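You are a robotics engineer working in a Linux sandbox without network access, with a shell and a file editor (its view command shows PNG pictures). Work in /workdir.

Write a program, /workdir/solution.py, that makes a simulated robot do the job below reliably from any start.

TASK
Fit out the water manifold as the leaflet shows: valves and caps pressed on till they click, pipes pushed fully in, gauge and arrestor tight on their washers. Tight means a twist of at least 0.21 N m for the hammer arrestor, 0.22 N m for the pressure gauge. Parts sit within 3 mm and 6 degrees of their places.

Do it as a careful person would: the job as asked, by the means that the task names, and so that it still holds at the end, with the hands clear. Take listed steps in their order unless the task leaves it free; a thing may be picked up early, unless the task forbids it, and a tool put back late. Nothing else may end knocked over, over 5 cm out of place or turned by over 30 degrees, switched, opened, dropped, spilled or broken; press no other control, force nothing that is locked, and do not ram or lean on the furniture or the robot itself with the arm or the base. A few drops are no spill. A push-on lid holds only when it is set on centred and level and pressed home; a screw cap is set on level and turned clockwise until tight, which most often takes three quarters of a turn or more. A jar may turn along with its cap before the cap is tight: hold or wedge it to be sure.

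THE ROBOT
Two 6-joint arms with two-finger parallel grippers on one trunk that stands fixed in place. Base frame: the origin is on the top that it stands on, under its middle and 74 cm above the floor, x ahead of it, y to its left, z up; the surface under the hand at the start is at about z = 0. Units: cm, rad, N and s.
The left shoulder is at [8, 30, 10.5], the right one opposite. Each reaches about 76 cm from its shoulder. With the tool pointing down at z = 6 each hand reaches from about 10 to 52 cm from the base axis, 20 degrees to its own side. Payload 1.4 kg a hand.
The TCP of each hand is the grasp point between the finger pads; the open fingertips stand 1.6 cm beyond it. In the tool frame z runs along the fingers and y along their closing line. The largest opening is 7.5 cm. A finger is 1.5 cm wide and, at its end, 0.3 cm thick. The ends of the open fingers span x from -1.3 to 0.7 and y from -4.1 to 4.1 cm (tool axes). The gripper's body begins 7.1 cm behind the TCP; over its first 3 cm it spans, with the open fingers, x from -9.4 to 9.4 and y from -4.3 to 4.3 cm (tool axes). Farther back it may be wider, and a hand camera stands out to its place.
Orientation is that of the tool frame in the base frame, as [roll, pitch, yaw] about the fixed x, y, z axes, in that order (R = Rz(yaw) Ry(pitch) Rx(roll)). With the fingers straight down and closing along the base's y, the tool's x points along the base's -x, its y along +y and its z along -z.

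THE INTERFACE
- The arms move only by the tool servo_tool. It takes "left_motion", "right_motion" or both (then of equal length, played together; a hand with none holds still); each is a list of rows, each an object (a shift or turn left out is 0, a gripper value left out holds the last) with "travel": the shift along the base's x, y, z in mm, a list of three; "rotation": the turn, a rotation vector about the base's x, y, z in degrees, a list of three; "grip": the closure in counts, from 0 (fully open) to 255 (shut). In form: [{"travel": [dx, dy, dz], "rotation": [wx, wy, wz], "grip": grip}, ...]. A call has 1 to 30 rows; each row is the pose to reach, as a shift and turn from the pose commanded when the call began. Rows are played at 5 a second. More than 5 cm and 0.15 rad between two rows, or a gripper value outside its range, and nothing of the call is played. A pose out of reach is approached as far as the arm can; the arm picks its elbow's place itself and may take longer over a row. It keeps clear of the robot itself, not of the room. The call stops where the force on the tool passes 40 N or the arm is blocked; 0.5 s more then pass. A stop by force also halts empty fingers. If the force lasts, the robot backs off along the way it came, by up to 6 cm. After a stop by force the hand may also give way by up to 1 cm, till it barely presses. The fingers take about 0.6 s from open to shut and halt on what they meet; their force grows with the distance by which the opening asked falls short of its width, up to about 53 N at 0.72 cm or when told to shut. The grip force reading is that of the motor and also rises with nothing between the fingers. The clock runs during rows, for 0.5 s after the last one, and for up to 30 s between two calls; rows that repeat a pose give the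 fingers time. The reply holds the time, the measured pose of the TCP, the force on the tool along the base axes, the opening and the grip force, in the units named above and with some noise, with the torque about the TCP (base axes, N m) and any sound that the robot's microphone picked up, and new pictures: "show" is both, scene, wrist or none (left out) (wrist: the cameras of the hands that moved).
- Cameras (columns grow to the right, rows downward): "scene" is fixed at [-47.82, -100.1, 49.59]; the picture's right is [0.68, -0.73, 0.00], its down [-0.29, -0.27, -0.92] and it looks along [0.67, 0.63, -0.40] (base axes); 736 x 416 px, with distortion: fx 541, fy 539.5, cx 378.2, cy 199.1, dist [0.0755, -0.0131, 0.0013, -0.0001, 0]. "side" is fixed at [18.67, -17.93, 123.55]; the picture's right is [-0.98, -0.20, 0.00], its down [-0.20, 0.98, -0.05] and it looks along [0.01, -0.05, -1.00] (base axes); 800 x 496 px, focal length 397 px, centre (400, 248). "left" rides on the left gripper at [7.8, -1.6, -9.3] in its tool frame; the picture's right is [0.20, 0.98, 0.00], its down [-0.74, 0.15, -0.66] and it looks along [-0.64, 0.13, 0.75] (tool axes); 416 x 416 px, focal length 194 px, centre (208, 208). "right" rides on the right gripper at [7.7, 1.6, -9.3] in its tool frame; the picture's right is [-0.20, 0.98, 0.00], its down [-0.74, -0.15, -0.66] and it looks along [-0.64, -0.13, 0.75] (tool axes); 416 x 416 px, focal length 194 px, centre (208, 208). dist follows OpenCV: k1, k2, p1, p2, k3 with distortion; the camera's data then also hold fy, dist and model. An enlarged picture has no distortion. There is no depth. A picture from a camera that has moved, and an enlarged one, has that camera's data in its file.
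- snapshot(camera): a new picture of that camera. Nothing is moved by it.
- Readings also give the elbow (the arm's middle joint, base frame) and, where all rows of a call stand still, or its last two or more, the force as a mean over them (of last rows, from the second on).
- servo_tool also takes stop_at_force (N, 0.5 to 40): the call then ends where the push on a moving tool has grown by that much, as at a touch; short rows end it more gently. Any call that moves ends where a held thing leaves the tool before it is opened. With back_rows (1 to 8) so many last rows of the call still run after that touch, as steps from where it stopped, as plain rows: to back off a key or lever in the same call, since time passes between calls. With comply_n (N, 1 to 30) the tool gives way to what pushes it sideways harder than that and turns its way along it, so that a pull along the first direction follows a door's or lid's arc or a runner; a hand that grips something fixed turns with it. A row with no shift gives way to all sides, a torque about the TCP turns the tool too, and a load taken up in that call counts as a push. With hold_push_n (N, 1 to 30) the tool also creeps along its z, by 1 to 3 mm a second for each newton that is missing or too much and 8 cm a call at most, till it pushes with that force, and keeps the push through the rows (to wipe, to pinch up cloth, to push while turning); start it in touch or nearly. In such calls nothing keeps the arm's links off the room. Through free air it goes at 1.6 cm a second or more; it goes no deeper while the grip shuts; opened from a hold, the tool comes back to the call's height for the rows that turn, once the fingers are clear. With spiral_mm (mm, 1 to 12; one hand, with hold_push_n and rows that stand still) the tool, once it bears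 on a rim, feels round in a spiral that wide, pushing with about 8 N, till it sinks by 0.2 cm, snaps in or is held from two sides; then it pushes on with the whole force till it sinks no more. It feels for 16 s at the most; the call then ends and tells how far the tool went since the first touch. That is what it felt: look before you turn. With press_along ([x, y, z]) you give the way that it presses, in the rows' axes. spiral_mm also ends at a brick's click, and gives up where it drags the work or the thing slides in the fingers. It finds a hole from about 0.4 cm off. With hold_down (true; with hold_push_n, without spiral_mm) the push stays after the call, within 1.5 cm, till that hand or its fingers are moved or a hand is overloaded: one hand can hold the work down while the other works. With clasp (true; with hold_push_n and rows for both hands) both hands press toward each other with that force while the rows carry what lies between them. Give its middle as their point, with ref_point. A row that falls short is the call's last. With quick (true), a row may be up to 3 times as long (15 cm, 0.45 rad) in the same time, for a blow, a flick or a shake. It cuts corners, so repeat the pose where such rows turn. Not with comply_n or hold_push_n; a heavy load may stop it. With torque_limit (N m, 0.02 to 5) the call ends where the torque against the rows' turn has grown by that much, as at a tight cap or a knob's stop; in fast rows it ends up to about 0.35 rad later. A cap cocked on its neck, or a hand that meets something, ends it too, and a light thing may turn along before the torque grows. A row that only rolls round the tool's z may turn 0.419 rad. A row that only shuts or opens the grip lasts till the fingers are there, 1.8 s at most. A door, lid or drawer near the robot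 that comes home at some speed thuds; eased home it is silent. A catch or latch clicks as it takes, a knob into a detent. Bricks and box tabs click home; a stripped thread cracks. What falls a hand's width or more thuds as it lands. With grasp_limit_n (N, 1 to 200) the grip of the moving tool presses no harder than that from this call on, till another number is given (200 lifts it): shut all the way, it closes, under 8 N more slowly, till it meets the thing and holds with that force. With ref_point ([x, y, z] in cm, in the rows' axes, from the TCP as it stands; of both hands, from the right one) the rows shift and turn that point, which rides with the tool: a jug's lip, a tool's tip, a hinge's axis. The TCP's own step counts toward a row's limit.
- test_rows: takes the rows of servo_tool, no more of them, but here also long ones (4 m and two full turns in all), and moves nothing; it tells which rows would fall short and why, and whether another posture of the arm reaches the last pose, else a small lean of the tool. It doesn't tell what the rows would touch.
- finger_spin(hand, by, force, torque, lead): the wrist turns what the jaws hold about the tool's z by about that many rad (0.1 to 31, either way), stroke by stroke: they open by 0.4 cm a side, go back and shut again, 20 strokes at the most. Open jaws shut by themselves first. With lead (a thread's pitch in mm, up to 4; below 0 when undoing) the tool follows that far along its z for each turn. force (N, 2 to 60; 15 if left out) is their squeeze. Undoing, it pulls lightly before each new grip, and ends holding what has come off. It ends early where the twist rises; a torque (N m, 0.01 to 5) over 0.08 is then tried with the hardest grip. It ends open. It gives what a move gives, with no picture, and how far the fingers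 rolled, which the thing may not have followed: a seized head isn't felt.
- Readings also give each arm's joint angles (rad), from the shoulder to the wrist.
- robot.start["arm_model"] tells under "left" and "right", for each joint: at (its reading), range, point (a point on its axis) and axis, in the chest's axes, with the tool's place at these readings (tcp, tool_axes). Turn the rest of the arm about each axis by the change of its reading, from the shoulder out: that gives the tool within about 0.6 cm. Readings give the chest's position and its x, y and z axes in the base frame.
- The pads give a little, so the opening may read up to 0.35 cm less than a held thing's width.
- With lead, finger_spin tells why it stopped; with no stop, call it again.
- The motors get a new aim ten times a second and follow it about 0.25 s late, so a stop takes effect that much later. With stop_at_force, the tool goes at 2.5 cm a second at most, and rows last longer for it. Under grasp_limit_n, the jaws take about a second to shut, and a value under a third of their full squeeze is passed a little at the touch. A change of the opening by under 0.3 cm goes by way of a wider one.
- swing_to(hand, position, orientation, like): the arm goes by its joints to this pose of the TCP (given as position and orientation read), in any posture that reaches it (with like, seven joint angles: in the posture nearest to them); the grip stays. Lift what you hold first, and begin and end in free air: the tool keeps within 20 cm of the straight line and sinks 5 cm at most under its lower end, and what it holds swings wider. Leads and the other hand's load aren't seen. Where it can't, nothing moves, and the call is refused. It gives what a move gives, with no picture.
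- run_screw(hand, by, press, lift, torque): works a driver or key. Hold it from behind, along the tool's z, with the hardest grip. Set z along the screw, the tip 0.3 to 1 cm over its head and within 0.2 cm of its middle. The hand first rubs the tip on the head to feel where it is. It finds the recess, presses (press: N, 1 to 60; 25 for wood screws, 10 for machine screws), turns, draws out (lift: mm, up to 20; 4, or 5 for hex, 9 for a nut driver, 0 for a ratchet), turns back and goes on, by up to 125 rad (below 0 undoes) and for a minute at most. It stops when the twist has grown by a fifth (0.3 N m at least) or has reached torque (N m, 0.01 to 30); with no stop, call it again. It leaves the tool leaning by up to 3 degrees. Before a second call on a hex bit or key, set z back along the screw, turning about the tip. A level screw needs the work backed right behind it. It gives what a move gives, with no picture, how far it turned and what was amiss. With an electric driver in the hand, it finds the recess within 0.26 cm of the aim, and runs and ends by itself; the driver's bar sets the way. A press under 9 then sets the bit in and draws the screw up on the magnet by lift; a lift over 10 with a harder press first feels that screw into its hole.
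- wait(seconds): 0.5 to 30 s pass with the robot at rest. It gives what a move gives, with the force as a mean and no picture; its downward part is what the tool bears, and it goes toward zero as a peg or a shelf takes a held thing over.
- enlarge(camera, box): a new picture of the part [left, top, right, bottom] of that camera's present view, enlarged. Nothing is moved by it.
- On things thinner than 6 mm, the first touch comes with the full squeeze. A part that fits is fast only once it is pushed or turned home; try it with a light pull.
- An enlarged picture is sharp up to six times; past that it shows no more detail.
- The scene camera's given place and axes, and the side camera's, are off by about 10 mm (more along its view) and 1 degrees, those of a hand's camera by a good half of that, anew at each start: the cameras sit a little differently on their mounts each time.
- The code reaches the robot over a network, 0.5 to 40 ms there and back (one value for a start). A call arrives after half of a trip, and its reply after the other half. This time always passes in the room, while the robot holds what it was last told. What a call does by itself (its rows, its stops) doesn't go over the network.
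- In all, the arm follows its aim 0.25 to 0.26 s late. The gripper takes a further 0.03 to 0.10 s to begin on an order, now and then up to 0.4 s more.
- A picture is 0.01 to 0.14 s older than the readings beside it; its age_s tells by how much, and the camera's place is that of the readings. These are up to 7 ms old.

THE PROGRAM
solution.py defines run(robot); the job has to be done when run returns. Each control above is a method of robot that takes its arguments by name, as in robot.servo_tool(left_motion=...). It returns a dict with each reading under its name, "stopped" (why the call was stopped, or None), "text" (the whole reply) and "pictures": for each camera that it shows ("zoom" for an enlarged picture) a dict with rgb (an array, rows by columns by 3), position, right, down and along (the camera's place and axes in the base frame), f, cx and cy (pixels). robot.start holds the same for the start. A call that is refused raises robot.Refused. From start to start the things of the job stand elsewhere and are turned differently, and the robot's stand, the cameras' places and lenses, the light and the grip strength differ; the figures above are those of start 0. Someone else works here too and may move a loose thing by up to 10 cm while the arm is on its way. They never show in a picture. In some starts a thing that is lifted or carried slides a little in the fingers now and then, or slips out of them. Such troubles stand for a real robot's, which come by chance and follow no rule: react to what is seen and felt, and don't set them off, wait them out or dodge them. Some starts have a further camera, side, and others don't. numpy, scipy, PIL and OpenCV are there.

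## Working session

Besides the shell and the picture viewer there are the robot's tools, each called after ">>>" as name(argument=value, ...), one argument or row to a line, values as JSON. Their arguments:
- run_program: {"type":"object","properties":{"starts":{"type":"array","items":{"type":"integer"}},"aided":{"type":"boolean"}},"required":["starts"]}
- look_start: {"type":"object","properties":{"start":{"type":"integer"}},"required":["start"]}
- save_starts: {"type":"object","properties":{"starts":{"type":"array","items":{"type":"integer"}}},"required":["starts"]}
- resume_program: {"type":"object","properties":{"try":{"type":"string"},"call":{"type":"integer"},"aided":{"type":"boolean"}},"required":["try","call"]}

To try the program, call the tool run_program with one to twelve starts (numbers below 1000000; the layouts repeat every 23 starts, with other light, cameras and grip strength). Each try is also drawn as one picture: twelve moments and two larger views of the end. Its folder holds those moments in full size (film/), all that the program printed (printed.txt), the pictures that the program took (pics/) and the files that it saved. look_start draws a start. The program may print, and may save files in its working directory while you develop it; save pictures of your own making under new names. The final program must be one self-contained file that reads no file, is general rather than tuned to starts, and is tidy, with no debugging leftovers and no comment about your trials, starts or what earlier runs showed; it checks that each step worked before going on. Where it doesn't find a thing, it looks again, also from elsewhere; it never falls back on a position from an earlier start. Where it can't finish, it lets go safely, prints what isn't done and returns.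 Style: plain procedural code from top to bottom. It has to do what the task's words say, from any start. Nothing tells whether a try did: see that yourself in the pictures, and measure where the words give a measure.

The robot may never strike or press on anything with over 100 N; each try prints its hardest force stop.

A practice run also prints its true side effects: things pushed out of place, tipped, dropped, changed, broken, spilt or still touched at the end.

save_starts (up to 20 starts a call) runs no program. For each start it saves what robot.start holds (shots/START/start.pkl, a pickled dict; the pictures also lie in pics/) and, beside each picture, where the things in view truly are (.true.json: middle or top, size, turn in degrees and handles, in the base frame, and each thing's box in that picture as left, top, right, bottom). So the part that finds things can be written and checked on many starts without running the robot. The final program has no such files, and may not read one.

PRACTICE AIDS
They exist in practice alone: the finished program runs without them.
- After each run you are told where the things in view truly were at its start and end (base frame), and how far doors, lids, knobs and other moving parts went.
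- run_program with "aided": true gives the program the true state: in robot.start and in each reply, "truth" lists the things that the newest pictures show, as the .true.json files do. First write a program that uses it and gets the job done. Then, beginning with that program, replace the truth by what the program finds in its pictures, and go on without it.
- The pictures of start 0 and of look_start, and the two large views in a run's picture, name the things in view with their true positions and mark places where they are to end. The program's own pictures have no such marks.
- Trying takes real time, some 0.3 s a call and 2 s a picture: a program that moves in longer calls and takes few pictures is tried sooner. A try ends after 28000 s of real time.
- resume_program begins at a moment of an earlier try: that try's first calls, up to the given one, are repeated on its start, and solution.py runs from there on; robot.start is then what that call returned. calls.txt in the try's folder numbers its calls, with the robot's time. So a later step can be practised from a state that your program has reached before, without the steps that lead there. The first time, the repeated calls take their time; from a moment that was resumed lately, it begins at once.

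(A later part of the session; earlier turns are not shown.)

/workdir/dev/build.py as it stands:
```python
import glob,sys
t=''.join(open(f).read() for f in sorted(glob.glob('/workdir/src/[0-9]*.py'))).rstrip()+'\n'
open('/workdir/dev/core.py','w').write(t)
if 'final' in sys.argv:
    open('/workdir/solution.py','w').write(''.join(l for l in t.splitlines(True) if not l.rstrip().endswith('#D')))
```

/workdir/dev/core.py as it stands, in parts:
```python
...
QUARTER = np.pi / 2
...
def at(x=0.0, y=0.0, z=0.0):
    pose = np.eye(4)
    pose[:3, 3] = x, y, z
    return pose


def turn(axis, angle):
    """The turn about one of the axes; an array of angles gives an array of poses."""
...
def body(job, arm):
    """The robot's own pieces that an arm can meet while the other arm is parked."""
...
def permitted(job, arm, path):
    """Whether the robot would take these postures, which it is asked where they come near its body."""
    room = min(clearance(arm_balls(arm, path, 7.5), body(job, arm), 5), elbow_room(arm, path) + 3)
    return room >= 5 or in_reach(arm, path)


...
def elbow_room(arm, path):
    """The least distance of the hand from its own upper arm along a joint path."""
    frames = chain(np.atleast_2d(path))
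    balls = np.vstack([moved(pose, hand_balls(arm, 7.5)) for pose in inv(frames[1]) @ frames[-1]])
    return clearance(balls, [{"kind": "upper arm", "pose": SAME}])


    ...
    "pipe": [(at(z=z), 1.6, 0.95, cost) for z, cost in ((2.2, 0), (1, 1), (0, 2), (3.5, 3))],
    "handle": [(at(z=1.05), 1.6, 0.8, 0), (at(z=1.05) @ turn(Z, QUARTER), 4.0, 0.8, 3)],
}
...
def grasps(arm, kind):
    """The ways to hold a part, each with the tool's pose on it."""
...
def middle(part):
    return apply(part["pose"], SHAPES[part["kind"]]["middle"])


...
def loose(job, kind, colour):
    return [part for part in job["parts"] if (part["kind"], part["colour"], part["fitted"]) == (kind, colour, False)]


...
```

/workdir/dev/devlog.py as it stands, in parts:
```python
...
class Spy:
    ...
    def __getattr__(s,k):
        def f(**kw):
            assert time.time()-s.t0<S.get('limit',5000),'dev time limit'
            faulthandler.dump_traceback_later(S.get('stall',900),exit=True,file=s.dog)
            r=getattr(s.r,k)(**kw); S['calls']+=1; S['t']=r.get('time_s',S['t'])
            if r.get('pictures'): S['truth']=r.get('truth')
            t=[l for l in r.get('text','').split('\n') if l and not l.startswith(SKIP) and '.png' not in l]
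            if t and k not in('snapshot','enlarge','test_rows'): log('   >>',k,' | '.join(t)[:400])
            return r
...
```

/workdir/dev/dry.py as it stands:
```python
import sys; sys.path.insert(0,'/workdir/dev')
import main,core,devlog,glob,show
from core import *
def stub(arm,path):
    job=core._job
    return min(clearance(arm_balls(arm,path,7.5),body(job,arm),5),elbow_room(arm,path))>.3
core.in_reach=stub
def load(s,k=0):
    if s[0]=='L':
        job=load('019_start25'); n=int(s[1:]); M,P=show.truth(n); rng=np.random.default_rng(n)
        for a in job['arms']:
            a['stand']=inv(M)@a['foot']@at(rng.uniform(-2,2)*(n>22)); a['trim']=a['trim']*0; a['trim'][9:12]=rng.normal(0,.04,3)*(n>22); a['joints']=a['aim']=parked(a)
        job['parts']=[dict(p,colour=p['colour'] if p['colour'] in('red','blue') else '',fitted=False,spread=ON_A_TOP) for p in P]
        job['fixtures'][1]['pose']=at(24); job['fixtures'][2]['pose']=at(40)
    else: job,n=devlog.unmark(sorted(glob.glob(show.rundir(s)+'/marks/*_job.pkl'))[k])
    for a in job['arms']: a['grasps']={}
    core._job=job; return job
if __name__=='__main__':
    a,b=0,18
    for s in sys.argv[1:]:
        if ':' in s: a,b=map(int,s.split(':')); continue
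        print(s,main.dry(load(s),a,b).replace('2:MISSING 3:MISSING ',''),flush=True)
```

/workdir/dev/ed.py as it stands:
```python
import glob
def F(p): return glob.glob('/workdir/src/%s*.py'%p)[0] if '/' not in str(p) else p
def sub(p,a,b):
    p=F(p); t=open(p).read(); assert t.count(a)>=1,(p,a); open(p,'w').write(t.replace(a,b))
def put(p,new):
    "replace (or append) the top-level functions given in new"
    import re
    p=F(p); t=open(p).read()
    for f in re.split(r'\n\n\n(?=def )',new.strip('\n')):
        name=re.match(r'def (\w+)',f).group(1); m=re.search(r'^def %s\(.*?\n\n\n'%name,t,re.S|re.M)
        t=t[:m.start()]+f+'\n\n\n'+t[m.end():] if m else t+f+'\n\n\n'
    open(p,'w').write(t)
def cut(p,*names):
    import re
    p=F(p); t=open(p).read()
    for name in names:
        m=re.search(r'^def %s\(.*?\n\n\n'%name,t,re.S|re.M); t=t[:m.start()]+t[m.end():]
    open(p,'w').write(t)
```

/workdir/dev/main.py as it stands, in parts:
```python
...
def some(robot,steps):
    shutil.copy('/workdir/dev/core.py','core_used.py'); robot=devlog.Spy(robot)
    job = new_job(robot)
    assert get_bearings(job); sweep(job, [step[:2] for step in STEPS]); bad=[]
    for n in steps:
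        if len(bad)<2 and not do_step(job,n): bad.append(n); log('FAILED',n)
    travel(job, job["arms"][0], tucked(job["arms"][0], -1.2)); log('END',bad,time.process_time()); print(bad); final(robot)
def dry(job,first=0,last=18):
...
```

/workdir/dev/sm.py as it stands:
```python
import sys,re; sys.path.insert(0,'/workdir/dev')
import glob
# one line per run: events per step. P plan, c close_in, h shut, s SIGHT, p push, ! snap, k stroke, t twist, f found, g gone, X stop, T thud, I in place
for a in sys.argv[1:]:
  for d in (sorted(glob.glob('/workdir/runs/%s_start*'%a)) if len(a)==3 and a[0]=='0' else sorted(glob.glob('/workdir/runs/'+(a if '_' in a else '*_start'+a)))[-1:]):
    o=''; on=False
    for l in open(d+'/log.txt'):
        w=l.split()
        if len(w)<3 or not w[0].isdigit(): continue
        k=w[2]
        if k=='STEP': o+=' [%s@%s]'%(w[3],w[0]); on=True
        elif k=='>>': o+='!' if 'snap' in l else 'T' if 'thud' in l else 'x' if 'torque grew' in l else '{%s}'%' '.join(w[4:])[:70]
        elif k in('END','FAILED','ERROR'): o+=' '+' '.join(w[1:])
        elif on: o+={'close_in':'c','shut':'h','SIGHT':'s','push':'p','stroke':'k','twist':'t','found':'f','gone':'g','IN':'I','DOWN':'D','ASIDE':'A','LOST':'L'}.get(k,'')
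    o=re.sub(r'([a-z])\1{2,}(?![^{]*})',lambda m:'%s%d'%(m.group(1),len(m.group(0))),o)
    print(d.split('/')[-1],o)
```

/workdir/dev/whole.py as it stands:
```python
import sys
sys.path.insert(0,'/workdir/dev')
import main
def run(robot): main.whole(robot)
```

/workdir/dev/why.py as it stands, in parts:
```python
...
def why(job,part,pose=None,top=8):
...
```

```bash
cd /workdir && cat > /tmp/b.py <<'EOF'
import sys; sys.path.insert(0,'/workdir/dev')
from why import *
job=load('L3'); devlog.S['echo']=True
print(main.dry(job,10,17))
for part in loose(job,'handle','blue'): print(middle(part)); why(job,part,None,3)
EOF
timeout 200 python /tmp/b.py | grep -v "plan pipe" | cut -c1-190
```

```text
plan handle 45 13 [3.81] right 1.6 [1.97 1.54] [ 0.35  0.66  1.39  1.23 -0.08  0.45 -0.14 -0.11  1.94  1.32 -0.18  1.43]
plan handle 1700 66 [  inf 34.16 40.19 46.23] left 1.6 [26.5   0.26  0.02  1.37] [-1.36  0.83  1.03  0.91  0.1   0.28 -1.37  0.27  1.93  0.58  0.07  0.19]
plan handle 1700 14 [  inf  7.58 13.62 19.65] right 1.6 [0.11 0.08 0.02 1.37] [ 1.01 -0.11  2.4   0.99  0.08 -0.47  1.35  0.32  1.91  1.06  0.04 -0.22]
CLEAR handle [-13.8   9.9   0.9] 34.15758371736155 7.583375927415744
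plan handle 45 13 [3.81] right 1.6 [1.97 1.54] [ 0.35  0.66  1.39  1.23 -0.08  0.45 -0.14 -0.11  1.94  1.32 -0.18  1.43]
plan handle 68 7 [1.39] right 1.6 [0.02 1.37] [ 1.33  0.16  2.07  0.9   0.   -0.24 -0.52  0.01  1.78  1.33 -0.    1.05]
DRY 10:[H8]r
plan handle 45 13 [3.81] right 1.6 [1.97 1.54] [ 0.35  0.66  1.39  1.23 -0.08  0.45 -0.14 -0.11  1.94  1.32 -0.18  1.43]
DRY 11:r8
DRY 12:r3
DRY 13:r9
plan handle 57 12 [3.75] right 1.6 [1.97 1.48] [ 0.35  0.66  1.39  1.23 -0.08  0.45  0.3  -0.1   1.93  1.24 -0.17  1.87]
plan handle 47 8 [3.58] right 1.6 [0.31 2.05] [-0.03  0.56  1.49  0.8  -0.23 -0.68  0.49 -0.05  1.83  1.18 -0.31 -1.05]
plan handle 1458 51 [  inf  9.48 15.46 21.47] right 1.6 [1.97 0.08 0.03 1.4 ] [ 0.35  0.66  1.39  1.23 -0.08  0.45 -1.33  0.54  1.58  1.17 -0.04  0.23]
CLEAR handle [ 7.7 15.2  0.9] inf 9.479627873471586
plan handle 58 7 [1.44] right 1.6 [0.03 1.42] [-1.31  0.38  1.78  0.97 -0.    0.26  0.67  0.12  1.66  1.34  0.   -0.9 ]
plan handle 47 8 [3.58] right 1.6 [0.31 2.05] [-0.03  0.56  1.49  0.8  -0.23 -0.68  0.49 -0.05  1.83  1.18 -0.31 -1.05]
DRY 14:[H9]r
plan handle 35 10 [3.96] right 1.6 [0.31 2.43] [-0.03  0.56  1.49  0.8  -0.23 -0.68  0.09 -0.13  1.9   1.33 -0.35 -1.48]
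DRY 15:r4
plan handle 66 9 [1.43] right 1.6 [0.02 1.4 ] [ 1.33  0.16  2.07  0.9   0.   -0.24 -0.33 -0.07  1.87  1.34 -0.    1.24]
DRY 16:r1
2:MISSING 3:MISSING 10:[H8]r 11:r8 12:r3 13:r9 14:[H9]r 15:r4 16:r1
[-7.1  6.7  0.9]
right 4.0 0.8 [(-1.31, 'pipe'), (-1.22, 'pipe'), (-0.89, 'manifold')] [ 0.79 -0.08  2.4   1.12  0.64  2.06]
left 4.0 0.8 [(-1.31, 'pipe'), (-1.23, 'pipe'), (-0.9, 'manifold')] [-1.28  0.7   1.39  0.33 -0.07 -0.08]
right 4.0 0.8 [(-1.35, 'pipe'), (-0.82, 'manifold'), (-0.61, 'valve')] [ 0.64 -0.2   2.44  1.03  0.51  1.85]
```

```bash
cd /workdir && cat > /tmp/b.py <<'EOF'
import sys; sys.path.insert(0,'/workdir/dev')
from why import *
job=load('L3'); devlog.S['echo']=True
part=min(job['parts'],key=lambda p:norm(middle(p)[:2]-(-7.1,6.7))); why(job,part,None,4)
print([(g['width'],round(np.degrees(np.arccos(-g['pose'][2,2]))*np.sign(-g['pose'][2,0]))) for g in grasps(job['arms'][0],'handle') if g['cost']<99])
print(main.dry(job,4,8))
EOF
timeout 200 python /tmp/b.py | grep -v "plan [pvc]" | cut -c1-150
```

```text
right 1.6 0.8 [(-0.03, 'manifold'), (0.15, 'floor'), (0.15, 'elbow')] [ 0.38 -0.28  2.47  0.76 -0.   -0.02]
right 1.6 0.8 [(-0.26, 'manifold'), (0.25, 'floor'), (2.0, 'elbow')] [ 0.38 -0.09  2.33  0.88  0.   -0.02]
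right 4.0 0.8 [(-0.78, 'manifold'), (0.04, 'floor'), (1.02, 'limit')] [ 0.12 -0.18  2.42  1.05 -0.5  -1.9 ]
left 4.0 0.8 [(-0.8, 'manifold'), (-0.57, 'floor'), (1.54, 'handle')] [-1.29  0.61  1.65 -0.02 -0.09 -0.07]
[(1.6, 50), (1.6, 40), (1.6, 30), (1.6, 20), (1.6, 10), (1.6, 0), (1.6, -10), (1.6, -20), (1.6, -30), (1.6, -40), (1.6, -50), (4.0, 50), (4.0, 40), (4
plan handle 45 6 [2.13] right 1.6 [1.32 0.51] [ 0.35  0.66  1.39  1.23 -0.08  0.45 -0.14 -0.11  1.94  1.32 -0.18  1.43]
plan handle 57 6 [0.76] right 1.6 [0.11 0.35] [ 1.01 -0.11  2.4   0.99  0.08 -0.47 -0.08 -0.13  1.96  1.29  0.18 -1.65]
DRY 4:r1
DRY 5:r3
plan handle 45 8 [2.78] right 1.6 [1.97 0.51] [ 0.35  0.66  1.39  1.23 -0.08  0.45 -0.14 -0.11  1.94  1.32 -0.18  1.43]
plan handle 57 6 [0.76] right 1.6 [0.11 0.35] [ 1.01 -0.11  2.4   0.99  0.08 -0.47 -0.08 -0.13  1.96  1.29  0.18 -1.65]
DRY 6:r3
plan handle 45 13 [3.81] right 1.6 [1.97 1.54] [ 0.35  0.66  1.39  1.23 -0.08  0.45 -0.14 -0.11  1.94  1.32 -0.18  1.43]
plan handle 57 6 [0.76] right 1.6 [0.11 0.35] [ 1.01 -0.11  2.4   0.99  0.08 -0.47 -0.08 -0.13  1.96  1.29  0.18 -1.65]
DRY 7:r0
2:MISSING 3:MISSING 4:r1 5:r3 6:r3 7:r0
```

```bash
cd /workdir && python - <<'EOF'
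import sys; sys.path.insert(0,'dev')
from ed import *
sub(65,'''(at(z=1.05) @ turn(Z, QUARTER), 4.0, 0.8, 3)],''','''(at(z=1.05) @ turn(Z, QUARTER), 4.0, 0.8, 3),
               (at(1.2, 0, 1.05), 1.6, 0.9, np.inf)],''')
sub('dev/sm.py',"'LOST':'L'","'LOST':'L','CLEAR':'C'")
EOF
python dev/build.py
cat > solution.py <<'EOF'
import sys
sys.path.insert(0,'/workdir/dev')
import main,devlog
def run(robot):
    devlog.S.update(stall=120,limit=500); main.some(robot,[6,14])
EOF
```

```text
(no output)
```

>>> run_program(
  starts=[26],
)

```text
start 26: the program ran to its end; ended at 229 s after 463 calls; force stops 0; side effects: none; picture: runs/024_start26/film.png
truly, at the start (base frame, cm): red tee handle middle [37.7, -14.8, 0.9], turned 174.0 degrees; red pipe middle [32.5, 18.3, 0.8], turned -92.0 degrees; red tee handle middle [50.1, -30.1, 0.9], turned 39.0 degrees; red pipe middle [24.5, 5.5, 1.8], turned -90.0 degrees; blue tee handle middle [16.2, -20.1, 0.9], turned -95.0 degrees; blue pipe middle [35.1, 4.1, 0.8], turned -91.0 degrees; blue tee handle middle [22.9, -23.3, 0.9], turned -157.0 degrees; blue pipe middle [25.7, -3.0, 0.8], turned 102.0 degrees; fiber washer middle [21.0, -63.6, 1.8], turned -93.0 degrees; fiber washer middle [20.7, -69.5, 1.8], turned -93.0 degrees; stop valve middle [31.5, -60.8, 3.4], turned 168.0 degrees; stop valve middle [22.0, -46.2, 3.4], turned 122.0 degrees; stop valve middle [14.8, -64.4, 3.4], turned 30.0 degrees; stop valve middle [37.9, -71.5, 3.4], turned -138.0 degrees; blanking cap middle [37.4, -36.1, 1.4], turned -149.0 degrees; blanking cap middle [49.6, -59.6, 1.4], turned -123.0 degrees
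truly, at the end (base frame, cm): red tee handle middle [37.7, -14.8, 0.9], turned 174.0 degrees; red pipe middle [32.5, 18.3, 0.8], turned -92.0 degrees; red tee handle middle [30.0, -15.3, 11.9], turned 90.0 degrees; red pipe middle [24.5, 5.5, 1.8], turned -90.0 degrees; blue tee handle middle [16.2, -20.1, 0.9], turned -95.0 degrees; blue pipe middle [35.1, 4.1, 0.8], turned -91.0 degrees; blue tee handle middle [22.9, -23.3, 0.9], turned -157.0 degrees; blue pipe middle [25.7, -3.0, 0.8], turned 102.0 degrees; fiber washer middle [21.0, -63.6, 1.8], turned -93.0 degrees; fiber washer middle [20.7, -69.5, 1.8], turned -93.0 degrees; stop valve middle [28.8, -15.3, 8.8], turned -90.0 degrees; stop valve middle [22.0, -46.2, 3.4], turned 122.0 degrees; stop valve middle [14.8, -64.4, 3.4], turned 30.0 degrees; stop valve middle [37.9, -71.5, 3.4], turned -138.0 degrees; blanking cap middle [37.4, -36.1, 1.4], turned -149.0 degrees; blanking cap middle [49.6, -59.6, 1.4], turned -123.0 degrees
[]
```

```bash
cd /workdir && python dev/sm.py 26 && grep follow runs/024_start26/log.txt | awk 'NR%7==0' | sed -E 's/ +/ /g; s/way.*lag//' | cut -c1-100
```

```text
024_start26  [6@300]chss!psI [14@386]chssp5sI 229.2 END [] 34.459
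 21 24.4 follow 8 miss [-2. 2. 7. -6. 6. -6.]  [ 5. 4. 11. 13. 9. 9.] [2. 1.5 2.9] -0.01
 34 44.0 follow 7 miss [-4. 1. 5. 1. -5. 6.]  [ 5. 4. 8. 11. 9. 9.] [-3.3 -2.4 -3.1] 0.03
 48 60.7 follow 9 miss [ -0. 0. 6. -11. -2. -7.]  [ 7. 4. 10. 12. 9. 9.] [2.1 0.7 2.3] -0.03
 99 84.5 follow 7 miss [ 2. 6. -4. 6. 2. 2.]  [ 6. 5. 8. 10. 9. 5.] [ 1.7 -1.3 2. ] -0.06
 183 114.5 follow 12 miss [ 3. 1. 5. -2. 0. 5.]  [ 7. 3. 11. 10. 8. 5.] [ 0. 0.4 -1.3] 0.02
 266 140.7 follow 9 miss [ 1. -9. 9. 8. -4. 10.]  [ 6. 3. 9. 10. 7. 5.] [-2.3 0.2 -2.1] -0.02
 375 176.3 follow 5 miss [ 0. 8. -3. 1. 2. 1.]  [ 5. 6. 8. 10. 7. 6.] [2.8 1. 0.3] -0.05
 435 207.0 follow 5 miss [-6. 4. -2. 3. -8. -2.]  [ 4. 7. 10. 12. 6. 6.] [1.3 0.2 1.1] -0.02
```

```bash
cd /workdir && python - <<'EOF'
import sys; sys.path.insert(0,'dev')
from ed import *
sub(60,'''body(job, arm), 5), elbow_room(arm, path) + 3)
    return room >= 5 or''','''body(job, arm), 4), elbow_room(arm, path) + 2)
    return room >= 4 or''')
sub('dev/devlog.py',"S.get('limit',5000)","S.get('limit',4500)")
EOF
python dev/build.py; cp dev/whole.py solution.py; rm -rf runs/015_* runs/018_* runs/016_*
```

```text
(no output)
```

>>> run_program(
  starts=[23,26,28,32,37,38,39,41,42,43,44,45],
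)

```text
start 23: the program ran to its end; ended at 1171 s after 1589 calls; force stops 1, the hardest at 44 N; side effects: none; picture: runs/025_start23/film.png
truly, at the start (base frame, cm): red tee handle middle [29.2, 21.0, 0.9], turned -97.0 degrees; red pipe middle [19.7, 12.0, 0.8], turned -87.0 degrees; red tee handle middle [28.5, 11.2, 0.9], turned -37.0 degrees; red pipe middle [8.3, -10.9, 0.8], turned -60.0 degrees; blue tee handle middle [41.9, -16.8, 0.9], turned -123.0 degrees; blue pipe middle [19.5, 4.5, 1.8], turned -90.0 degrees; blue tee handle middle [41.4, -30.0, 0.9], turned -10.0 degrees; blue pipe middle [19.1, -7.0, 0.8], turned -87.0 degrees; fiber washer middle [16.0, -68.4, 1.8], turned -90.0 degrees; fiber washer middle [16.0, -74.6, 1.8], turned -90.0 degrees; stop valve middle [35.2, -43.5, 3.4], turned -163.0 degrees; stop valve middle [-4.3, -66.5, 3.4], turned 164.0 degrees; stop valve middle [38.5, -51.7, 3.4], turned 56.0 degrees; stop valve middle [15.2, -83.2, 3.4], turned -80.0 degrees; blanking cap middle [27.7, -62.8, 1.4], turned -153.0 degrees; blanking cap middle [23.7, -68.7, 1.4], turned -177.0 degrees
truly, at the end (base frame, cm): red tee handle middle [29.2, 21.0, 0.9], turned -97.0 degrees; red pipe middle [18.3, -33.5, 1.8], turned 87.0 degrees; red tee handle middle [28.5, 11.2, 0.9], turned -37.0 degrees; red pipe middle [19.1, -20.3, 9.0], turned -91.0 degrees; blue tee handle middle [41.9, -16.8, 0.9], turned -123.0 degrees; blue pipe middle [19.5, 4.5, 1.8], turned -90.0 degrees; blue tee handle middle [41.4, -30.0, 0.9], turned -10.0 degrees; blue pipe middle [19.1, -7.0, 0.8], turned -87.0 degrees; fiber washer middle [25.0, -13.5, 5.6], turned 43.0 degrees; fiber washer middle [25.0, -56.5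, 5.6], turned 30.0 degrees; stop valve middle [23.8, -20.3, 8.8], turned -90.0 degrees; stop valve middle [23.8, -31.1, 8.8], turned -90.0 degrees; stop valve middle [23.8, -38.9, 8.8], turned -90.0 degrees; stop valve middle [23.8, -44.3, 8.8], turned -90.0 degrees; blanking cap middle [25.0, -49.7, 6.8], turned -17.0 degrees; blanking cap middle [25.0, -25.7, 6.8], turned -41.0 degrees
Not fitted: red pipe, blue pipe, blue pipe, red handle, red handle, blue handle, blue handle

start 26: the program ran to its end; ended at 1373 s after 2002 calls; force stops 0; side effects: none; picture: runs/025_start26/film.png
truly, at the start (base frame, cm): red tee handle middle [37.7, -14.8, 0.9], turned 174.0 degrees; red pipe middle [32.5, 18.3, 0.8], turned -92.0 degrees; red tee handle middle [50.1, -30.1, 0.9], turned 39.0 degrees; red pipe middle [24.5, 5.5, 1.8], turned -90.0 degrees; blue tee handle middle [16.2, -20.1, 0.9], turned -95.0 degrees; blue pipe middle [35.1, 4.1, 0.8], turned -91.0 degrees; blue tee handle middle [22.9, -23.3, 0.9], turned -157.0 degrees; blue pipe middle [25.7, -3.0, 0.8], turned 102.0 degrees; fiber washer middle [21.0, -63.6, 1.8], turned -93.0 degrees; fiber washer middle [20.7, -69.5, 1.8], turned -93.0 degrees; stop valve middle [31.5, -60.8, 3.4], turned 168.0 degrees; stop valve middle [22.0, -46.2, 3.4], turned 122.0 degrees; stop valve middle [14.8, -64.4, 3.4], turned 30.0 degrees; stop valve middle [37.9, -71.5, 3.4], turned -138.0 degrees; blanking cap middle [37.4, -36.1, 1.4], turned -149.0 degrees; blanking cap middle [49.6, -59.6, 1.4], turned -123.0 degrees
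truly, at the end (base frame, cm): red tee handle middle [30.0, -26.1, 11.9], turned 90.0 degrees; red pipe middle [24.0, -26.1, 9.0], turned 89.0 degrees; red tee handle middle [30.0, -15.3, 11.9], turned 89.0 degrees; red pipe middle [24.0, -15.3, 9.0], turned -91.0 degrees; blue tee handle middle [30.0, -33.9, 11.9], turned 90.0 degrees; blue pipe middle [24.0, -33.9, 9.0], turned -91.0 degrees; blue tee handle middle [22.9, -23.3, 0.9], turned -157.0 degrees; blue pipe middle [24.1, -39.3, 9.0], turned 87.0 degrees; fiber washer middle [30.0, -51.4, 5.6], turned -93.0 degrees; fiber washer middle [30.1, -8.5, 5.6], turned 41.0 degrees; stop valve middle [28.8, -26.1, 8.8], turned -90.0 degrees; stop valve middle [28.8, -15.3, 8.8], turned -90.0 degrees; stop valve middle [28.8, -39.3, 8.8], turned -90.0 degrees; stop valve middle [28.8, -33.9, 8.8], turned -90.0 degrees; blanking cap middle [30.0, -20.7, 6.8], turned -105.0 degrees; blanking cap middle [30.0, -44.7, 6.8], turned -170.0 degrees
Not fitted: blue handle

start 28: the program ran to its end; ended at 1191 s after 1618 calls; force stops 0; side effects: none; picture: runs/025_start28/film.png
truly, at the start (base frame, cm): red tee handle middle [40.4, -16.7, 0.9], turned -77.0 degrees; red pipe middle [30.5, 12.9, 0.8], turned -66.0 degrees; red tee handle middle [17.6, -12.5, 0.9], turned 78.0 degrees; red pipe middle [9.0, -9.7, 0.8], turned -87.0 degrees; blue tee handle middle [16.2, 19.1, 0.9], turned -32.0 degrees; blue pipe middle [9.1, 6.9, 0.8], turned -81.0 degrees; blue tee handle middle [40.5, 9.2, 0.9], turned 116.0 degrees; blue pipe middle [19.5, -3.5, 1.8], turned -90.0 degrees; fiber washer middle [16.0, -68.4, 1.8], turned -90.0 degrees; fiber washer middle [16.0, -74.6, 1.8],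 turned -90.0 degrees; stop valve middle [50.7, -69.0, 3.4], turned 45.0 degrees; stop valve middle [24.7, -74.2, 3.4], turned -104.0 degrees; stop valve middle [13.5, -56.4, 3.4], turned -56.0 degrees; stop valve middle [44.8, -55.9, 3.4], turned 87.0 degrees; blanking cap middle [18.0, -35.4, 1.4], turned -54.0 degrees; blanking cap middle [33.6, -27.6, 1.4], turned 0.0 degrees
truly, at the end (base frame, cm): red tee handle middle [40.4, -16.7, 0.9], turned -77.0 degrees; red pipe middle [19.0, -20.3, 9.0], turned -91.0 degrees; red tee handle middle [17.6, -12.5, 0.9], turned 78.0 degrees; red pipe middle [48.5, -34.1, 0.8], turned -174.0 degrees; blue tee handle middle [16.2, 19.1, 0.9], turned -32.0 degrees; blue pipe middle [9.1, 6.9, 0.8], turned -81.0 degrees; blue tee handle middle [40.5, 9.2, 0.9], turned 116.0 degrees; blue pipe middle [19.5, -3.5, 1.8], turned -90.0 degrees; fiber washer middle [25.0, -56.4, 5.6], turned 31.0 degrees; stop valve middle [23.8, -44.3, 8.8], turned -90.0 degrees; stop valve middle [23.8, -20.3, 8.8], turned -90.0 degrees; stop valve middle [37.1, -40.5, 3.4], turned 165.0 degrees; stop valve middle [23.8, -38.9, 8.8], turned -90.0 degrees; blanking cap middle [25.0, -49.7, 6.8], turned -82.0 degrees; blanking cap middle [25.0, -25.7, 6.8], turned 15.0 degrees; hammer arrestor middle [25.0, -13.5, 10.3], turned 147.0 degrees
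Not fitted: red pipe, blue pipe, blue pipe, red handle, red handle, blue handle, blue handle

start 32: the program ran to its end; ended at 463 s after 861 calls; force stops 0; side effects: none; picture: runs/025_start32/film.png
truly, at the start (base frame, cm): red tee handle middle [26.5, 3.6, 0.9], turned 159.0 degrees; red pipe middle [19.5, 9.4, 0.8], turned -30.0 degrees; red tee handle middle [26.6, 14.9, 0.9], turned 60.0 degrees; red pipe middle [13.4, 0.0, 1.8], turned -45.0 degrees; blue tee handle middle [39.5, -8.4, 0.9], turned -154.0 degrees; blue pipe middle [10.6, 2.8, 1.8], turned -45.0 degrees; blue tee handle middle [30.1, 19.5, 0.9], turned -68.0 degrees; blue pipe middle [8.2, -12.8, 0.8], turned -27.0 degrees; fiber washer middle [59.7, -51.2, 1.8], turned -45.0 degrees; fiber washer middle [64.4, -55.9, 1.7], turned -45.0 degrees; stop valve middle [43.7, -36.4, 3.4], turned -175.0 degrees; stop valve middle [56.9, -45.8, 3.4], turned 150.0 degrees; stop valve middle [46.2, -11.5, 3.4], turned 59.0 degrees; stop valve middle [57.4, -20.4, 3.4], turned -157.0 degrees; blanking cap middle [42.2, -48.5, 1.4], turned -87.0 degrees; blanking cap middle [64.9, -47.4, 1.4], turned -40.0 degrees
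truly, at the end (base frame, cm): red tee handle middle [26.5, 3.6, 0.9], turned 159.0 degrees; red pipe middle [19.5, 9.4, 0.8], turned -30.0 degrees; red tee handle middle [26.6, 14.9, 0.9], turned 60.0 degrees; red pipe middle [13.4, 0.0, 1.8], turned -45.0 degrees; blue tee handle middle [39.5, -8.4, 0.9], turned -154.0 degrees; blue pipe middle [10.6, 2.8, 1.8], turned -45.0 degrees; blue tee handle middle [30.1, 19.5, 0.9], turned -68.0 degrees; blue pipe middle [8.2, -12.8, 0.8], turned -27.0 degrees; fiber washer middle [60.3, -52.0, 1.5], turned -40.0 degrees; fiber washer middle [64.4, -55.9, 1.7], turned -45.0 degrees; stop valve middle [43.7, -36.4, 3.4], turned -175.0 degrees; stop valve middle [58.7, -43.7, 2.5], turned 137.0 degrees; stop valve middle [46.2, -11.5, 3.4], turned 59.0 degrees; stop valve middle [57.4, -20.4, 3.4], turned -157.0 degrees; blanking cap middle [42.2, -48.5, 1.4], turned -87.0 degrees; blanking cap middle [64.9, -47.4, 1.4], turned -40.0 degrees
Not fitted: washer, washer, arrestor, gauge, cap, cap, valve, valve, valve, valve, red pipe, red pipe, blue pipe, blue pipe, red handle, red handle, blue handle, blue handle

start 37: the program ran to its end; ended at 701 s after 1033 calls; force stops 0; side effects: none; picture: runs/025_start37/film.png
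truly, at the start (base frame, cm): red tee handle middle [36.6, 2.9, 0.9], turned -167.0 degrees; red pipe middle [33.5, 16.7, 0.8], turned -117.0 degrees; red tee handle middle [10.9, 20.0, 0.9], turned 93.0 degrees; red pipe middle [20.6, -2.6, 0.8], turned -100.0 degrees; blue tee handle middle [11.1, 12.3, 0.9], turned 126.0 degrees; blue pipe middle [24.5, 9.5, 1.8], turned -90.0 degrees; blue tee handle middle [41.8, -14.2, 0.9], turned 179.0 degrees; blue pipe middle [15.9, -7.8, 0.8], turned -77.0 degrees; fiber washer middle [21.0, -63.4, 1.8], turned -90.0 degrees; fiber washer middle [21.0, -69.6, 1.8], turned -90.0 degrees; stop valve middle [18.1, -36.0, 3.4], turned -91.0 degrees; stop valve middle [11.6, -50.5, 3.4], turned -82.0 degrees; stop valve middle [33.2, -77.8, 3.4], turned 95.0 degrees; stop valve middle [39.5, -62.8, 3.4], turned -138.0 degrees; blanking cap middle [14.5, -44.3, 1.4], turned -66.0 degrees; blanking cap middle [38.9, -56.2, 1.4], turned -30.0 degrees
truly, at the end (base frame, cm): red tee handle middle [36.6, 2.9, 0.9], turned -167.0 degrees; red pipe middle [33.5, 16.7, 0.8], turned -117.0 degrees; red tee handle middle [10.9, 20.0, 0.9], turned 93.0 degrees; red pipe middle [20.6, -2.6, 0.8], turned -100.0 degrees; blue tee handle middle [11.1, 12.3, 0.9], turned 126.0 degrees; blue pipe middle [24.5, 9.5, 1.8], turned -90.0 degrees; blue tee handle middle [41.8, -14.2, 0.9], turned 179.0 degrees; blue pipe middle [15.9, -7.8, 0.8], turned -77.0 degrees; fiber washer middle [30.0, -51.4, 5.7], turned -29.0 degrees; stop valve middle [18.1, -36.0, 3.4], turned -91.0 degrees; stop valve middle [11.6, -50.5, 3.4], turned -82.0 degrees; stop valve middle [33.2, -77.8, 3.4], turned 95.0 degrees; stop valve middle [39.5, -62.8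, 3.4], turned -138.0 degrees; blanking cap middle [14.5, -44.3, 1.4], turned -66.0 degrees; blanking cap middle [38.9, -56.2, 1.4], turned -30.0 degrees; hammer arrestor middle [30.0, -8.5, 10.3], turned 56.0 degrees
Not fitted: gauge, cap, cap, valve, valve, valve, valve, red pipe, red pipe, blue pipe, blue pipe, red handle, red handle, blue handle, blue handle

start 38: the program ran to its end; ended at 1044 s after 1375 calls; force stops 0; side effects: none; picture: runs/025_start38/film.png
truly, at the start (base frame, cm): red tee handle middle [51.0, -4.3, 0.9], turned -135.0 degrees; red pipe middle [11.3, 3.1, 0.8], turned -79.0 degrees; red tee handle middle [40.0, -1.2, 0.9], turned 45.0 degrees; red pipe middle [10.8, -2.7, 0.8], turned -83.0 degrees; blue tee handle middle [44.7, 19.9, 0.9], turned 140.0 degrees; blue pipe middle [24.5, 9.5, 1.8], turned -90.0 degrees; blue tee handle middle [34.8, 17.2, 0.9], turned -46.0 degrees; blue pipe middle [27.3, -2.7, 0.8], turned -72.0 degrees; fiber washer middle [21.0, -63.4, 1.8], turned -90.0 degrees; fiber washer middle [21.0, -69.6, 1.8], turned -90.0 degrees; stop valve middle [48.5, -74.4, 3.4], turned 43.0 degrees; stop valve middle [28.7, -56.8, 3.4], turned -94.0 degrees; stop valve middle [45.5, -65.4, 3.4], turned -111.0 degrees; stop valve middle [21.8, -48.4, 3.4], turned -113.0 degrees; blanking cap middle [45.4, -50.8, 1.4], turned -147.0 degrees; blanking cap middle [36.1, -25.2, 1.4], turned -160.0 degrees
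truly, at the end (base frame, cm): red tee handle middle [51.0, -4.3, 0.9], turned -135.0 degrees; red pipe middle [11.3, 3.1, 0.8], turned -79.0 degrees; red tee handle middle [40.0, -1.2, 0.9], turned 45.0 degrees; red pipe middle [10.8, -2.7, 0.8], turned -83.0 degrees; blue tee handle middle [44.7, 19.9, 0.9], turned 140.0 degrees; blue pipe middle [24.5, 9.5, 1.8], turned -90.0 degrees; blue tee handle middle [34.8, 17.2, 0.9], turned -46.0 degrees; blue pipe middle [27.3, -2.7, 0.8], turned -72.0 degrees; fiber washer middle [30.0, -8.5, 5.6], turned 44.0 degrees; fiber washer middle [30.0, -51.5, 5.6], turned -30.0 degrees; stop valve middle [28.8, -26.1, 8.8], turned -90.0 degrees; stop valve middle [28.8, -33.9, 8.8], turned -90.0 degrees; stop valve middle [43.7, -64.3, 2.5], turned -112.0 degrees; stop valve middle [28.8, -15.3, 8.8], turned -90.0 degrees; blanking cap middle [30.0, -20.7, 6.8], turned -11.0 degrees; blanking cap middle [30.0, -44.7, 6.8], turned -130.0 degrees
Not fitted: valve, red pipe, red pipe, blue pipe, blue pipe, red handle, red handle, blue handle, blue handle

start 39: the program ran to its end; ended at 1500 s after 1296 calls; force stops 0; side effects: none; picture: runs/025_start39/film.png
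truly, at the start (base frame, cm): red tee handle middle [38.7, 14.4, 0.9], turned -31.0 degrees; red pipe middle [24.0, 7.8, 0.8], turned -21.0 degrees; red tee handle middle [24.9, 23.2, 0.9], turned 113.0 degrees; red pipe middle [11.8, -13.0, 0.8], turned -51.0 degrees; blue tee handle middle [38.2, 5.6, 0.9], turned -138.0 degrees; blue pipe middle [10.6, 2.8, 1.8], turned -45.0 degrees; blue tee handle middle [46.0, 16.0, 0.9], turned 172.0 degrees; blue pipe middle [24.7, 0.0, 0.8], turned -39.0 degrees; fiber washer middle [59.7, -51.2, 1.8], turned -45.0 degrees; fiber washer middle [64.2, -55.3, 1.8], turned -43.0 degrees; stop valve middle [77.6, -55.1, 3.4], turned -137.0 degrees; stop valve middle [53.3, -47.9, 3.4], turned 42.0 degrees; stop valve middle [36.6, -45.5, 3.4], turned -119.0 degrees; stop valve middle [74.5, -40.6, 3.4], turned 2.0 degrees; blanking cap middle [58.5, -24.1, 1.4], turned -122.0 degrees; blanking cap middle [69.4, -27.4, 1.4], turned 137.0 degrees
truly, at the end (base frame, cm): red tee handle middle [32.0, -10.9, 11.9], turned -45.0 degrees; red pipe middle [27.8, -15.0, 9.0], turned -46.0 degrees; red tee handle middle [39.6, -18.5, 11.9], turned -44.0 degrees; red pipe middle [35.5, -22.7, 9.0], turned -45.0 degrees; blue tee handle middle [45.2, -23.9, 11.9], turned 134.0 degrees; blue pipe middle [40.9, -28.1, 9.0], turned -47.0 degrees; blue tee handle middle [49.0, -27.8, 11.9], turned 135.0 degrees; blue pipe middle [44.8, -32.0, 9.0], turned 137.0 degrees; fiber washer middle [57.6, -36.4, 5.6], turned -59.0 degrees; stop valve middle [48.2, -28.6, 8.8], turned -45.0 degrees; stop valve middle [38.8, -19.3, 8.8], turned -45.0 degrees; stop valve middle [31.2, -11.7, 8.8], turned -45.0 degrees; stop valve middle [44.3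, -24.8, 8.8], turned -46.0 degrees; blanking cap middle [35.9, -14.6, 6.8], turned 73.0 degrees; blanking cap middle [52.8, -31.6, 6.8], turned 138.0 degrees; hammer arrestor middle [27.2, -6.0, 10.3], turned 21.0 degrees

start 41: the program ran to its end; ended at 1000 s after 1428 calls; force stops 0; side effects: none; picture: runs/025_start41/film.png
truly, at the start (base frame, cm): red tee handle middle [12.5, 1.7, 0.9], turned 76.0 degrees; red pipe middle [12.8, 8.5, 0.8], turned -71.0 degrees; red tee handle middle [24.0, 25.0, 0.9], turned -61.0 degrees; red pipe middle [33.0, -3.6, 0.8], turned -90.0 degrees; blue tee handle middle [14.4, -19.4, 0.9], turned 37.0 degrees; blue pipe middle [24.5, 9.5, 1.8], turned -90.0 degrees; blue tee handle middle [45.4, 11.7, 0.9], turned -121.0 degrees; blue pipe middle [20.5, -7.1, 0.8], turned -60.0 degrees; fiber washer middle [21.0, -63.4, 1.8], turned -90.0 degrees; fiber washer middle [21.0, -69.6, 1.8], turned -90.0 degrees; stop valve middle [22.1, -47.6, 3.4], turned -138.0 degrees; stop valve middle [0.1, -51.0, 3.4], turned 53.0 degrees; stop valve middle [63.2, -50.4, 3.4], turned -106.0 degrees; stop valve middle [37.4, -38.1, 3.4], turned 157.0 degrees; blanking cap middle [53.1, -67.8, 1.4], turned 24.0 degrees; blanking cap middle [21.1, -31.2, 1.4], turned 175.0 degrees
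truly, at the end (base frame, cm): red tee handle middle [12.5, 1.7, 0.9], turned 76.0 degrees; red pipe middle [12.8, 8.5, 0.8], turned -71.0 degrees; red tee handle middle [24.0, 25.0, 0.9], turned -61.0 degrees; red pipe middle [33.0, -3.6, 0.8], turned -90.0 degrees; blue tee handle middle [14.4, -19.4, 0.9], turned 37.0 degrees; blue pipe middle [24.5, 9.5, 1.8], turned -90.0 degrees; blue tee handle middle [45.4, 11.7, 0.9], turned -121.0 degrees; blue pipe middle [20.5, -7.1, 0.8], turned -60.0 degrees; fiber washer middle [30.0, -8.5, 5.6], turned 30.0 degrees; fiber washer middle [30.0, -51.4, 5.6], turned -74.0 degrees; stop valve middle [28.8, -33.9, 8.8], turned -90.0 degrees; stop valve middle [28.8, -15.3, 8.8], turned -90.0 degrees; stop valve middle [63.2, -50.4, 3.4], turned -106.0 degrees; stop valve middle [28.8, -26.1, 8.8], turned -91.0 degrees; blanking cap middle [30.0, -44.7, 6.8], turned 40.0 degrees; blanking cap middle [30.0, -20.7, 6.8], turned -80.0 degrees
Not fitted: valve, red pipe, red pipe, blue pipe, blue pipe, red handle, red handle, blue handle, blue handle

start 42: the program ran to its end; ended at 648 s after 825 calls; force stops 0; side effects: none; picture: runs/025_start42/film.png
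truly, at the start (base frame, cm): red tee handle middle [15.5, 14.0, 0.9], turned 57.0 degrees; red pipe middle [21.3, 9.1, 0.8], turned -53.0 degrees; red tee handle middle [27.0, -16.4, 0.9], turned 117.0 degrees; red pipe middle [13.4, 0.0, 1.8], turned -45.0 degrees; blue tee handle middle [21.0, -12.6, 0.9], turned 1.0 degrees; blue pipe middle [10.6, 2.8, 1.8], turned -45.0 degrees; blue tee handle middle [45.2, 3.4, 0.9], turned 100.0 degrees; blue pipe middle [24.1, 3.2, 0.8], turned -27.0 degrees; fiber washer middle [59.7, -51.2, 1.8], turned -45.0 degrees; fiber washer middle [64.1, -55.6, 1.8], turned -45.0 degrees; stop valve middle [76.8, -37.1, 3.4], turned 178.0 degrees; stop valve middle [34.8, -32.0, 3.4], turned -164.0 degrees; stop valve middle [60.3, -59.9, 3.4], turned -144.0 degrees; stop valve middle [53.8, -19.0, 3.4], turned 104.0 degrees; blanking cap middle [38.7, -4.5, 1.4], turned -48.0 degrees; blanking cap middle [48.7, -54.5, 1.4], turned 103.0 degrees
truly, at the end (base frame, cm): red tee handle middle [15.5, 14.0, 0.9], turned 57.0 degrees; red pipe middle [21.3, 9.1, 0.8], turned -53.0 degrees; red tee handle middle [27.0, -16.4, 0.9], turned 117.0 degrees; red pipe middle [13.4, 0.0, 1.8], turned -45.0 degrees; blue tee handle middle [21.0, -12.6, 0.9], turned 1.0 degrees; blue pipe middle [10.6, 2.8, 1.8], turned -45.0 degrees; blue tee handle middle [45.2, 3.4, 0.9], turned 100.0 degrees; blue pipe middle [24.1, 3.2, 0.8], turned -27.0 degrees; fiber washer middle [27.2, -6.0, 5.7], turned 91.0 degrees; fiber washer middle [64.6, -59.3, 0.6], turned -118.0 degrees; stop valve middle [76.8, -37.1, 3.4], turned 178.0 degrees; stop valve middle [34.8, -32.0, 3.4], turned -164.0 degrees; stop valve middle [60.2, -60.2, 3.4], turned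 -138.0 degrees; stop valve middle [53.8, -19.0, 3.4], turned 104.0 degrees; blanking cap middle [38.7, -4.5, 1.4], turned -48.0 degrees; blanking cap middle [48.7, -54.5, 1.4], turned 103.0 degrees
Not fitted: washer, arrestor, gauge, cap, cap, valve, valve, valve, valve, red pipe, red pipe, blue pipe, blue pipe, red handle, red handle, blue handle, blue handle

start 43: the program ran to its end; ended at 1376 s after 1444 calls; force stops 0; side effects: none; picture: runs/025_start43/film.png
truly, at the start (base frame, cm): red tee handle middle [35.6, 33.8, 0.9], turned -17.0 degrees; red pipe middle [24.9, 48.0, 0.8], turned -118.0 degrees; red tee handle middle [46.0, 32.4, 0.9], turned 53.0 degrees; red pipe middle [24.5, 35.5, 1.8], turned -90.0 degrees; blue tee handle middle [16.1, 24.3, 0.9], turned 32.0 degrees; blue pipe middle [24.5, 39.5, 1.8], turned -90.0 degrees; blue tee handle middle [41.4, 41.1, 0.9], turned -109.0 degrees; blue pipe middle [33.7, 27.1, 0.8], turned -103.0 degrees; fiber washer middle [21.0, -33.4, 1.8], turned -90.0 degrees; fiber washer middle [21.0, -39.6, 1.8], turned -90.0 degrees; stop valve middle [38.7, -7.2, 3.4], turned -145.0 degrees; stop valve middle [34.7, -28.7, 3.4], turned 13.0 degrees; stop valve middle [31.5, -45.5, 3.4], turned 42.0 degrees; stop valve middle [40.8, -24.2, 3.4], turned 154.0 degrees; blanking cap middle [45.2, 8.6, 1.4], turned 63.0 degrees; blanking cap middle [39.6, -37.1, 1.4], turned 122.0 degrees
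truly, at the end (base frame, cm): red tee handle middle [30.0, 14.7, 11.9], turned -89.0 degrees; red pipe middle [24.1, 14.6, 9.0], turned -90.0 degrees; red tee handle middle [30.0, 3.9, 11.9], turned -90.0 degrees; red pipe middle [24.1, 3.9, 9.0], turned -91.0 degrees; blue tee handle middle [30.0, -9.3, 11.9], turned -90.0 degrees; blue pipe middle [24.1, -3.9, 9.0], turned -90.0 degrees; blue tee handle middle [30.0, -3.9, 11.9], turned 90.0 degrees; blue pipe middle [24.1, -9.3, 9.0], turned 90.0 degrees; fiber washer middle [30.0, -21.4, 5.6], turned 15.0 degrees; fiber washer middle [30.0, 21.5, 5.6], turned 45.0 degrees; stop valve middle [28.8, 3.9, 8.8], turned -90.0 degrees; stop valve middle [28.8, 14.7, 8.8], turned -89.0 degrees; stop valve middle [28.8, -3.9, 8.8], turned -90.0 degrees; stop valve middle [28.8, -9.3, 8.8], turned -90.0 degrees; blanking cap middle [30.0, 9.3, 6.8], turned -11.0 degrees; blanking cap middle [30.0, -14.7, 6.8], turned 168.0 degrees

start 44: the program ran to its end; ended at 1243 s after 1304 calls; force stops 0; side effects: none; picture: runs/025_start44/film.png
truly, at the start (base frame, cm): red tee handle middle [38.4, -6.5, 0.9], turned -16.0 degrees; red pipe middle [38.0, 1.1, 0.8], turned -114.0 degrees; red tee handle middle [23.1, -13.9, 0.9], turned 126.0 degrees; red pipe middle [24.5, 0.5, 1.8], turned -90.0 degrees; blue tee handle middle [17.0, -11.2, 0.9], turned 138.0 degrees; blue pipe middle [24.5, 4.5, 1.8], turned -90.0 degrees; blue tee handle middle [25.0, 13.7, 0.9], turned 142.0 degrees; blue pipe middle [23.9, -8.7, 0.8], turned 90.0 degrees; fiber washer middle [21.0, -68.4, 1.8], turned -90.0 degrees; fiber washer middle [21.0, -74.6, 1.8], turned -90.0 degrees; stop valve middle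 [8.6, -68.4, 3.4], turned -160.0 degrees; stop valve middle [22.5, -46.2, 3.4], turned -157.0 degrees; stop valve middle [24.6, -58.0, 3.4], turned 92.0 degrees; stop valve middle [41.3, -57.0, 3.4], turned -136.0 degrees; blanking cap middle [17.0, -63.1, 1.4], turned -15.0 degrees; blanking cap middle [39.1, -77.8, 1.4], turned -11.0 degrees
truly, at the end (base frame, cm): red tee handle middle [30.0, -31.1, 11.9], turned -90.0 degrees; red pipe middle [24.0, -31.1, 9.0], turned -90.0 degrees; red tee handle middle [30.0, -20.3, 11.9], turned 90.0 degrees; red pipe middle [24.1, -20.3, 9.0], turned -91.0 degrees; blue tee handle middle [30.0, -44.3, 11.9], turned -90.0 degrees; blue pipe middle [24.1, -38.9, 9.0], turned -90.0 degrees; blue tee handle middle [30.0, -38.9, 11.9], turned 90.0 degrees; blue pipe middle [24.1, -44.3, 9.0], turned 92.0 degrees; fiber washer middle [30.0, -56.5, 5.6], turned 120.0 degrees; stop valve middle [28.8, -31.1, 8.8], turned -90.0 degrees; stop valve middle [28.8, -44.3, 8.8], turned -90.0 degrees; stop valve middle [28.8, -20.3, 8.8], turned -90.0 degrees; stop valve middle [28.8, -38.9, 8.8], turned -90.0 degrees; blanking cap middle [30.0, -25.7, 6.8], turned 90.0 degrees; blanking cap middle [30.0, -49.7, 6.8], turned -11.0 degrees; hammer arrestor middle [30.0, -13.5, 10.3], turned -113.0 degrees

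start 45: the program ran to its end; ended at 891 s after 1039 calls; force stops 0; side effects: none; picture: runs/025_start45/film.png
truly, at the start (base frame, cm): red tee handle middle [10.8, -2.3, 0.9], turned -102.0 degrees; red pipe middle [14.0, 6.3, 0.8], turned -63.0 degrees; red tee handle middle [27.2, 23.2, 0.9], turned 50.0 degrees; red pipe middle [25.6, 5.4, 1.8], turned -90.0 degrees; blue tee handle middle [22.3, -6.8, 0.9], turned 173.0 degrees; blue pipe middle [36.7, 6.4, 0.8], turned -124.0 degrees; blue tee handle middle [13.3, -7.5, 0.9], turned 12.0 degrees; blue pipe middle [34.7, -1.8, 0.8], turned -82.0 degrees; fiber washer middle [21.0, -63.4, 1.8], turned -90.0 degrees; fiber washer middle [21.0, -69.6, 1.8], turned -90.0 degrees; stop valve middle [28.2, -72.9, 3.4], turned -55.0 degrees; stop valve middle [43.4, -57.8, 3.4], turned -50.0 degrees; stop valve middle [7.1, -51.4, 3.4], turned 52.0 degrees; stop valve middle [38.4, -46.2, 3.4], turned 113.0 degrees; blanking cap middle [26.9, -59.0, 1.4], turned 170.0 degrees; blanking cap middle [63.9, -56.8, 1.4], turned 58.0 degrees
truly, at the end (base frame, cm): red tee handle middle [10.8, -2.3, 0.9], turned -102.0 degrees; red pipe middle [14.0, 6.3, 0.8], turned -63.0 degrees; red tee handle middle [27.2, 23.2, 0.9], turned 50.0 degrees; red pipe middle [25.6, 5.4, 1.8], turned -90.0 degrees; blue tee handle middle [22.3, -6.8, 0.9], turned 173.0 degrees; blue pipe middle [36.7, 6.4, 0.8], turned -124.0 degrees; blue tee handle middle [13.3, -7.5, 0.9], turned 12.0 degrees; blue pipe middle [34.7, -1.8, 0.8], turned -82.0 degrees; fiber washer middle [30.0, -8.5, 5.6], turned 29.0 degrees; fiber washer middle [30.0, -51.5, 5.6], turned 16.0 degrees; stop valve middle [28.2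, -72.9, 3.4], turned -55.0 degrees; stop valve middle [43.4, -57.8, 3.4], turned -50.0 degrees; stop valve middle [7.1, -51.4, 3.4], turned 52.0 degrees; stop valve middle [38.4, -46.2, 3.4], turned 113.0 degrees; blanking cap middle [30.0, -20.7, 6.8], turned -100.0 degrees; blanking cap middle [63.9, -56.8, 1.4], turned 58.0 degrees
Not fitted: cap, valve, valve, valve, valve, red pipe, red pipe, blue pipe, blue pipe, red handle, red handle, blue handle, blue handle
```

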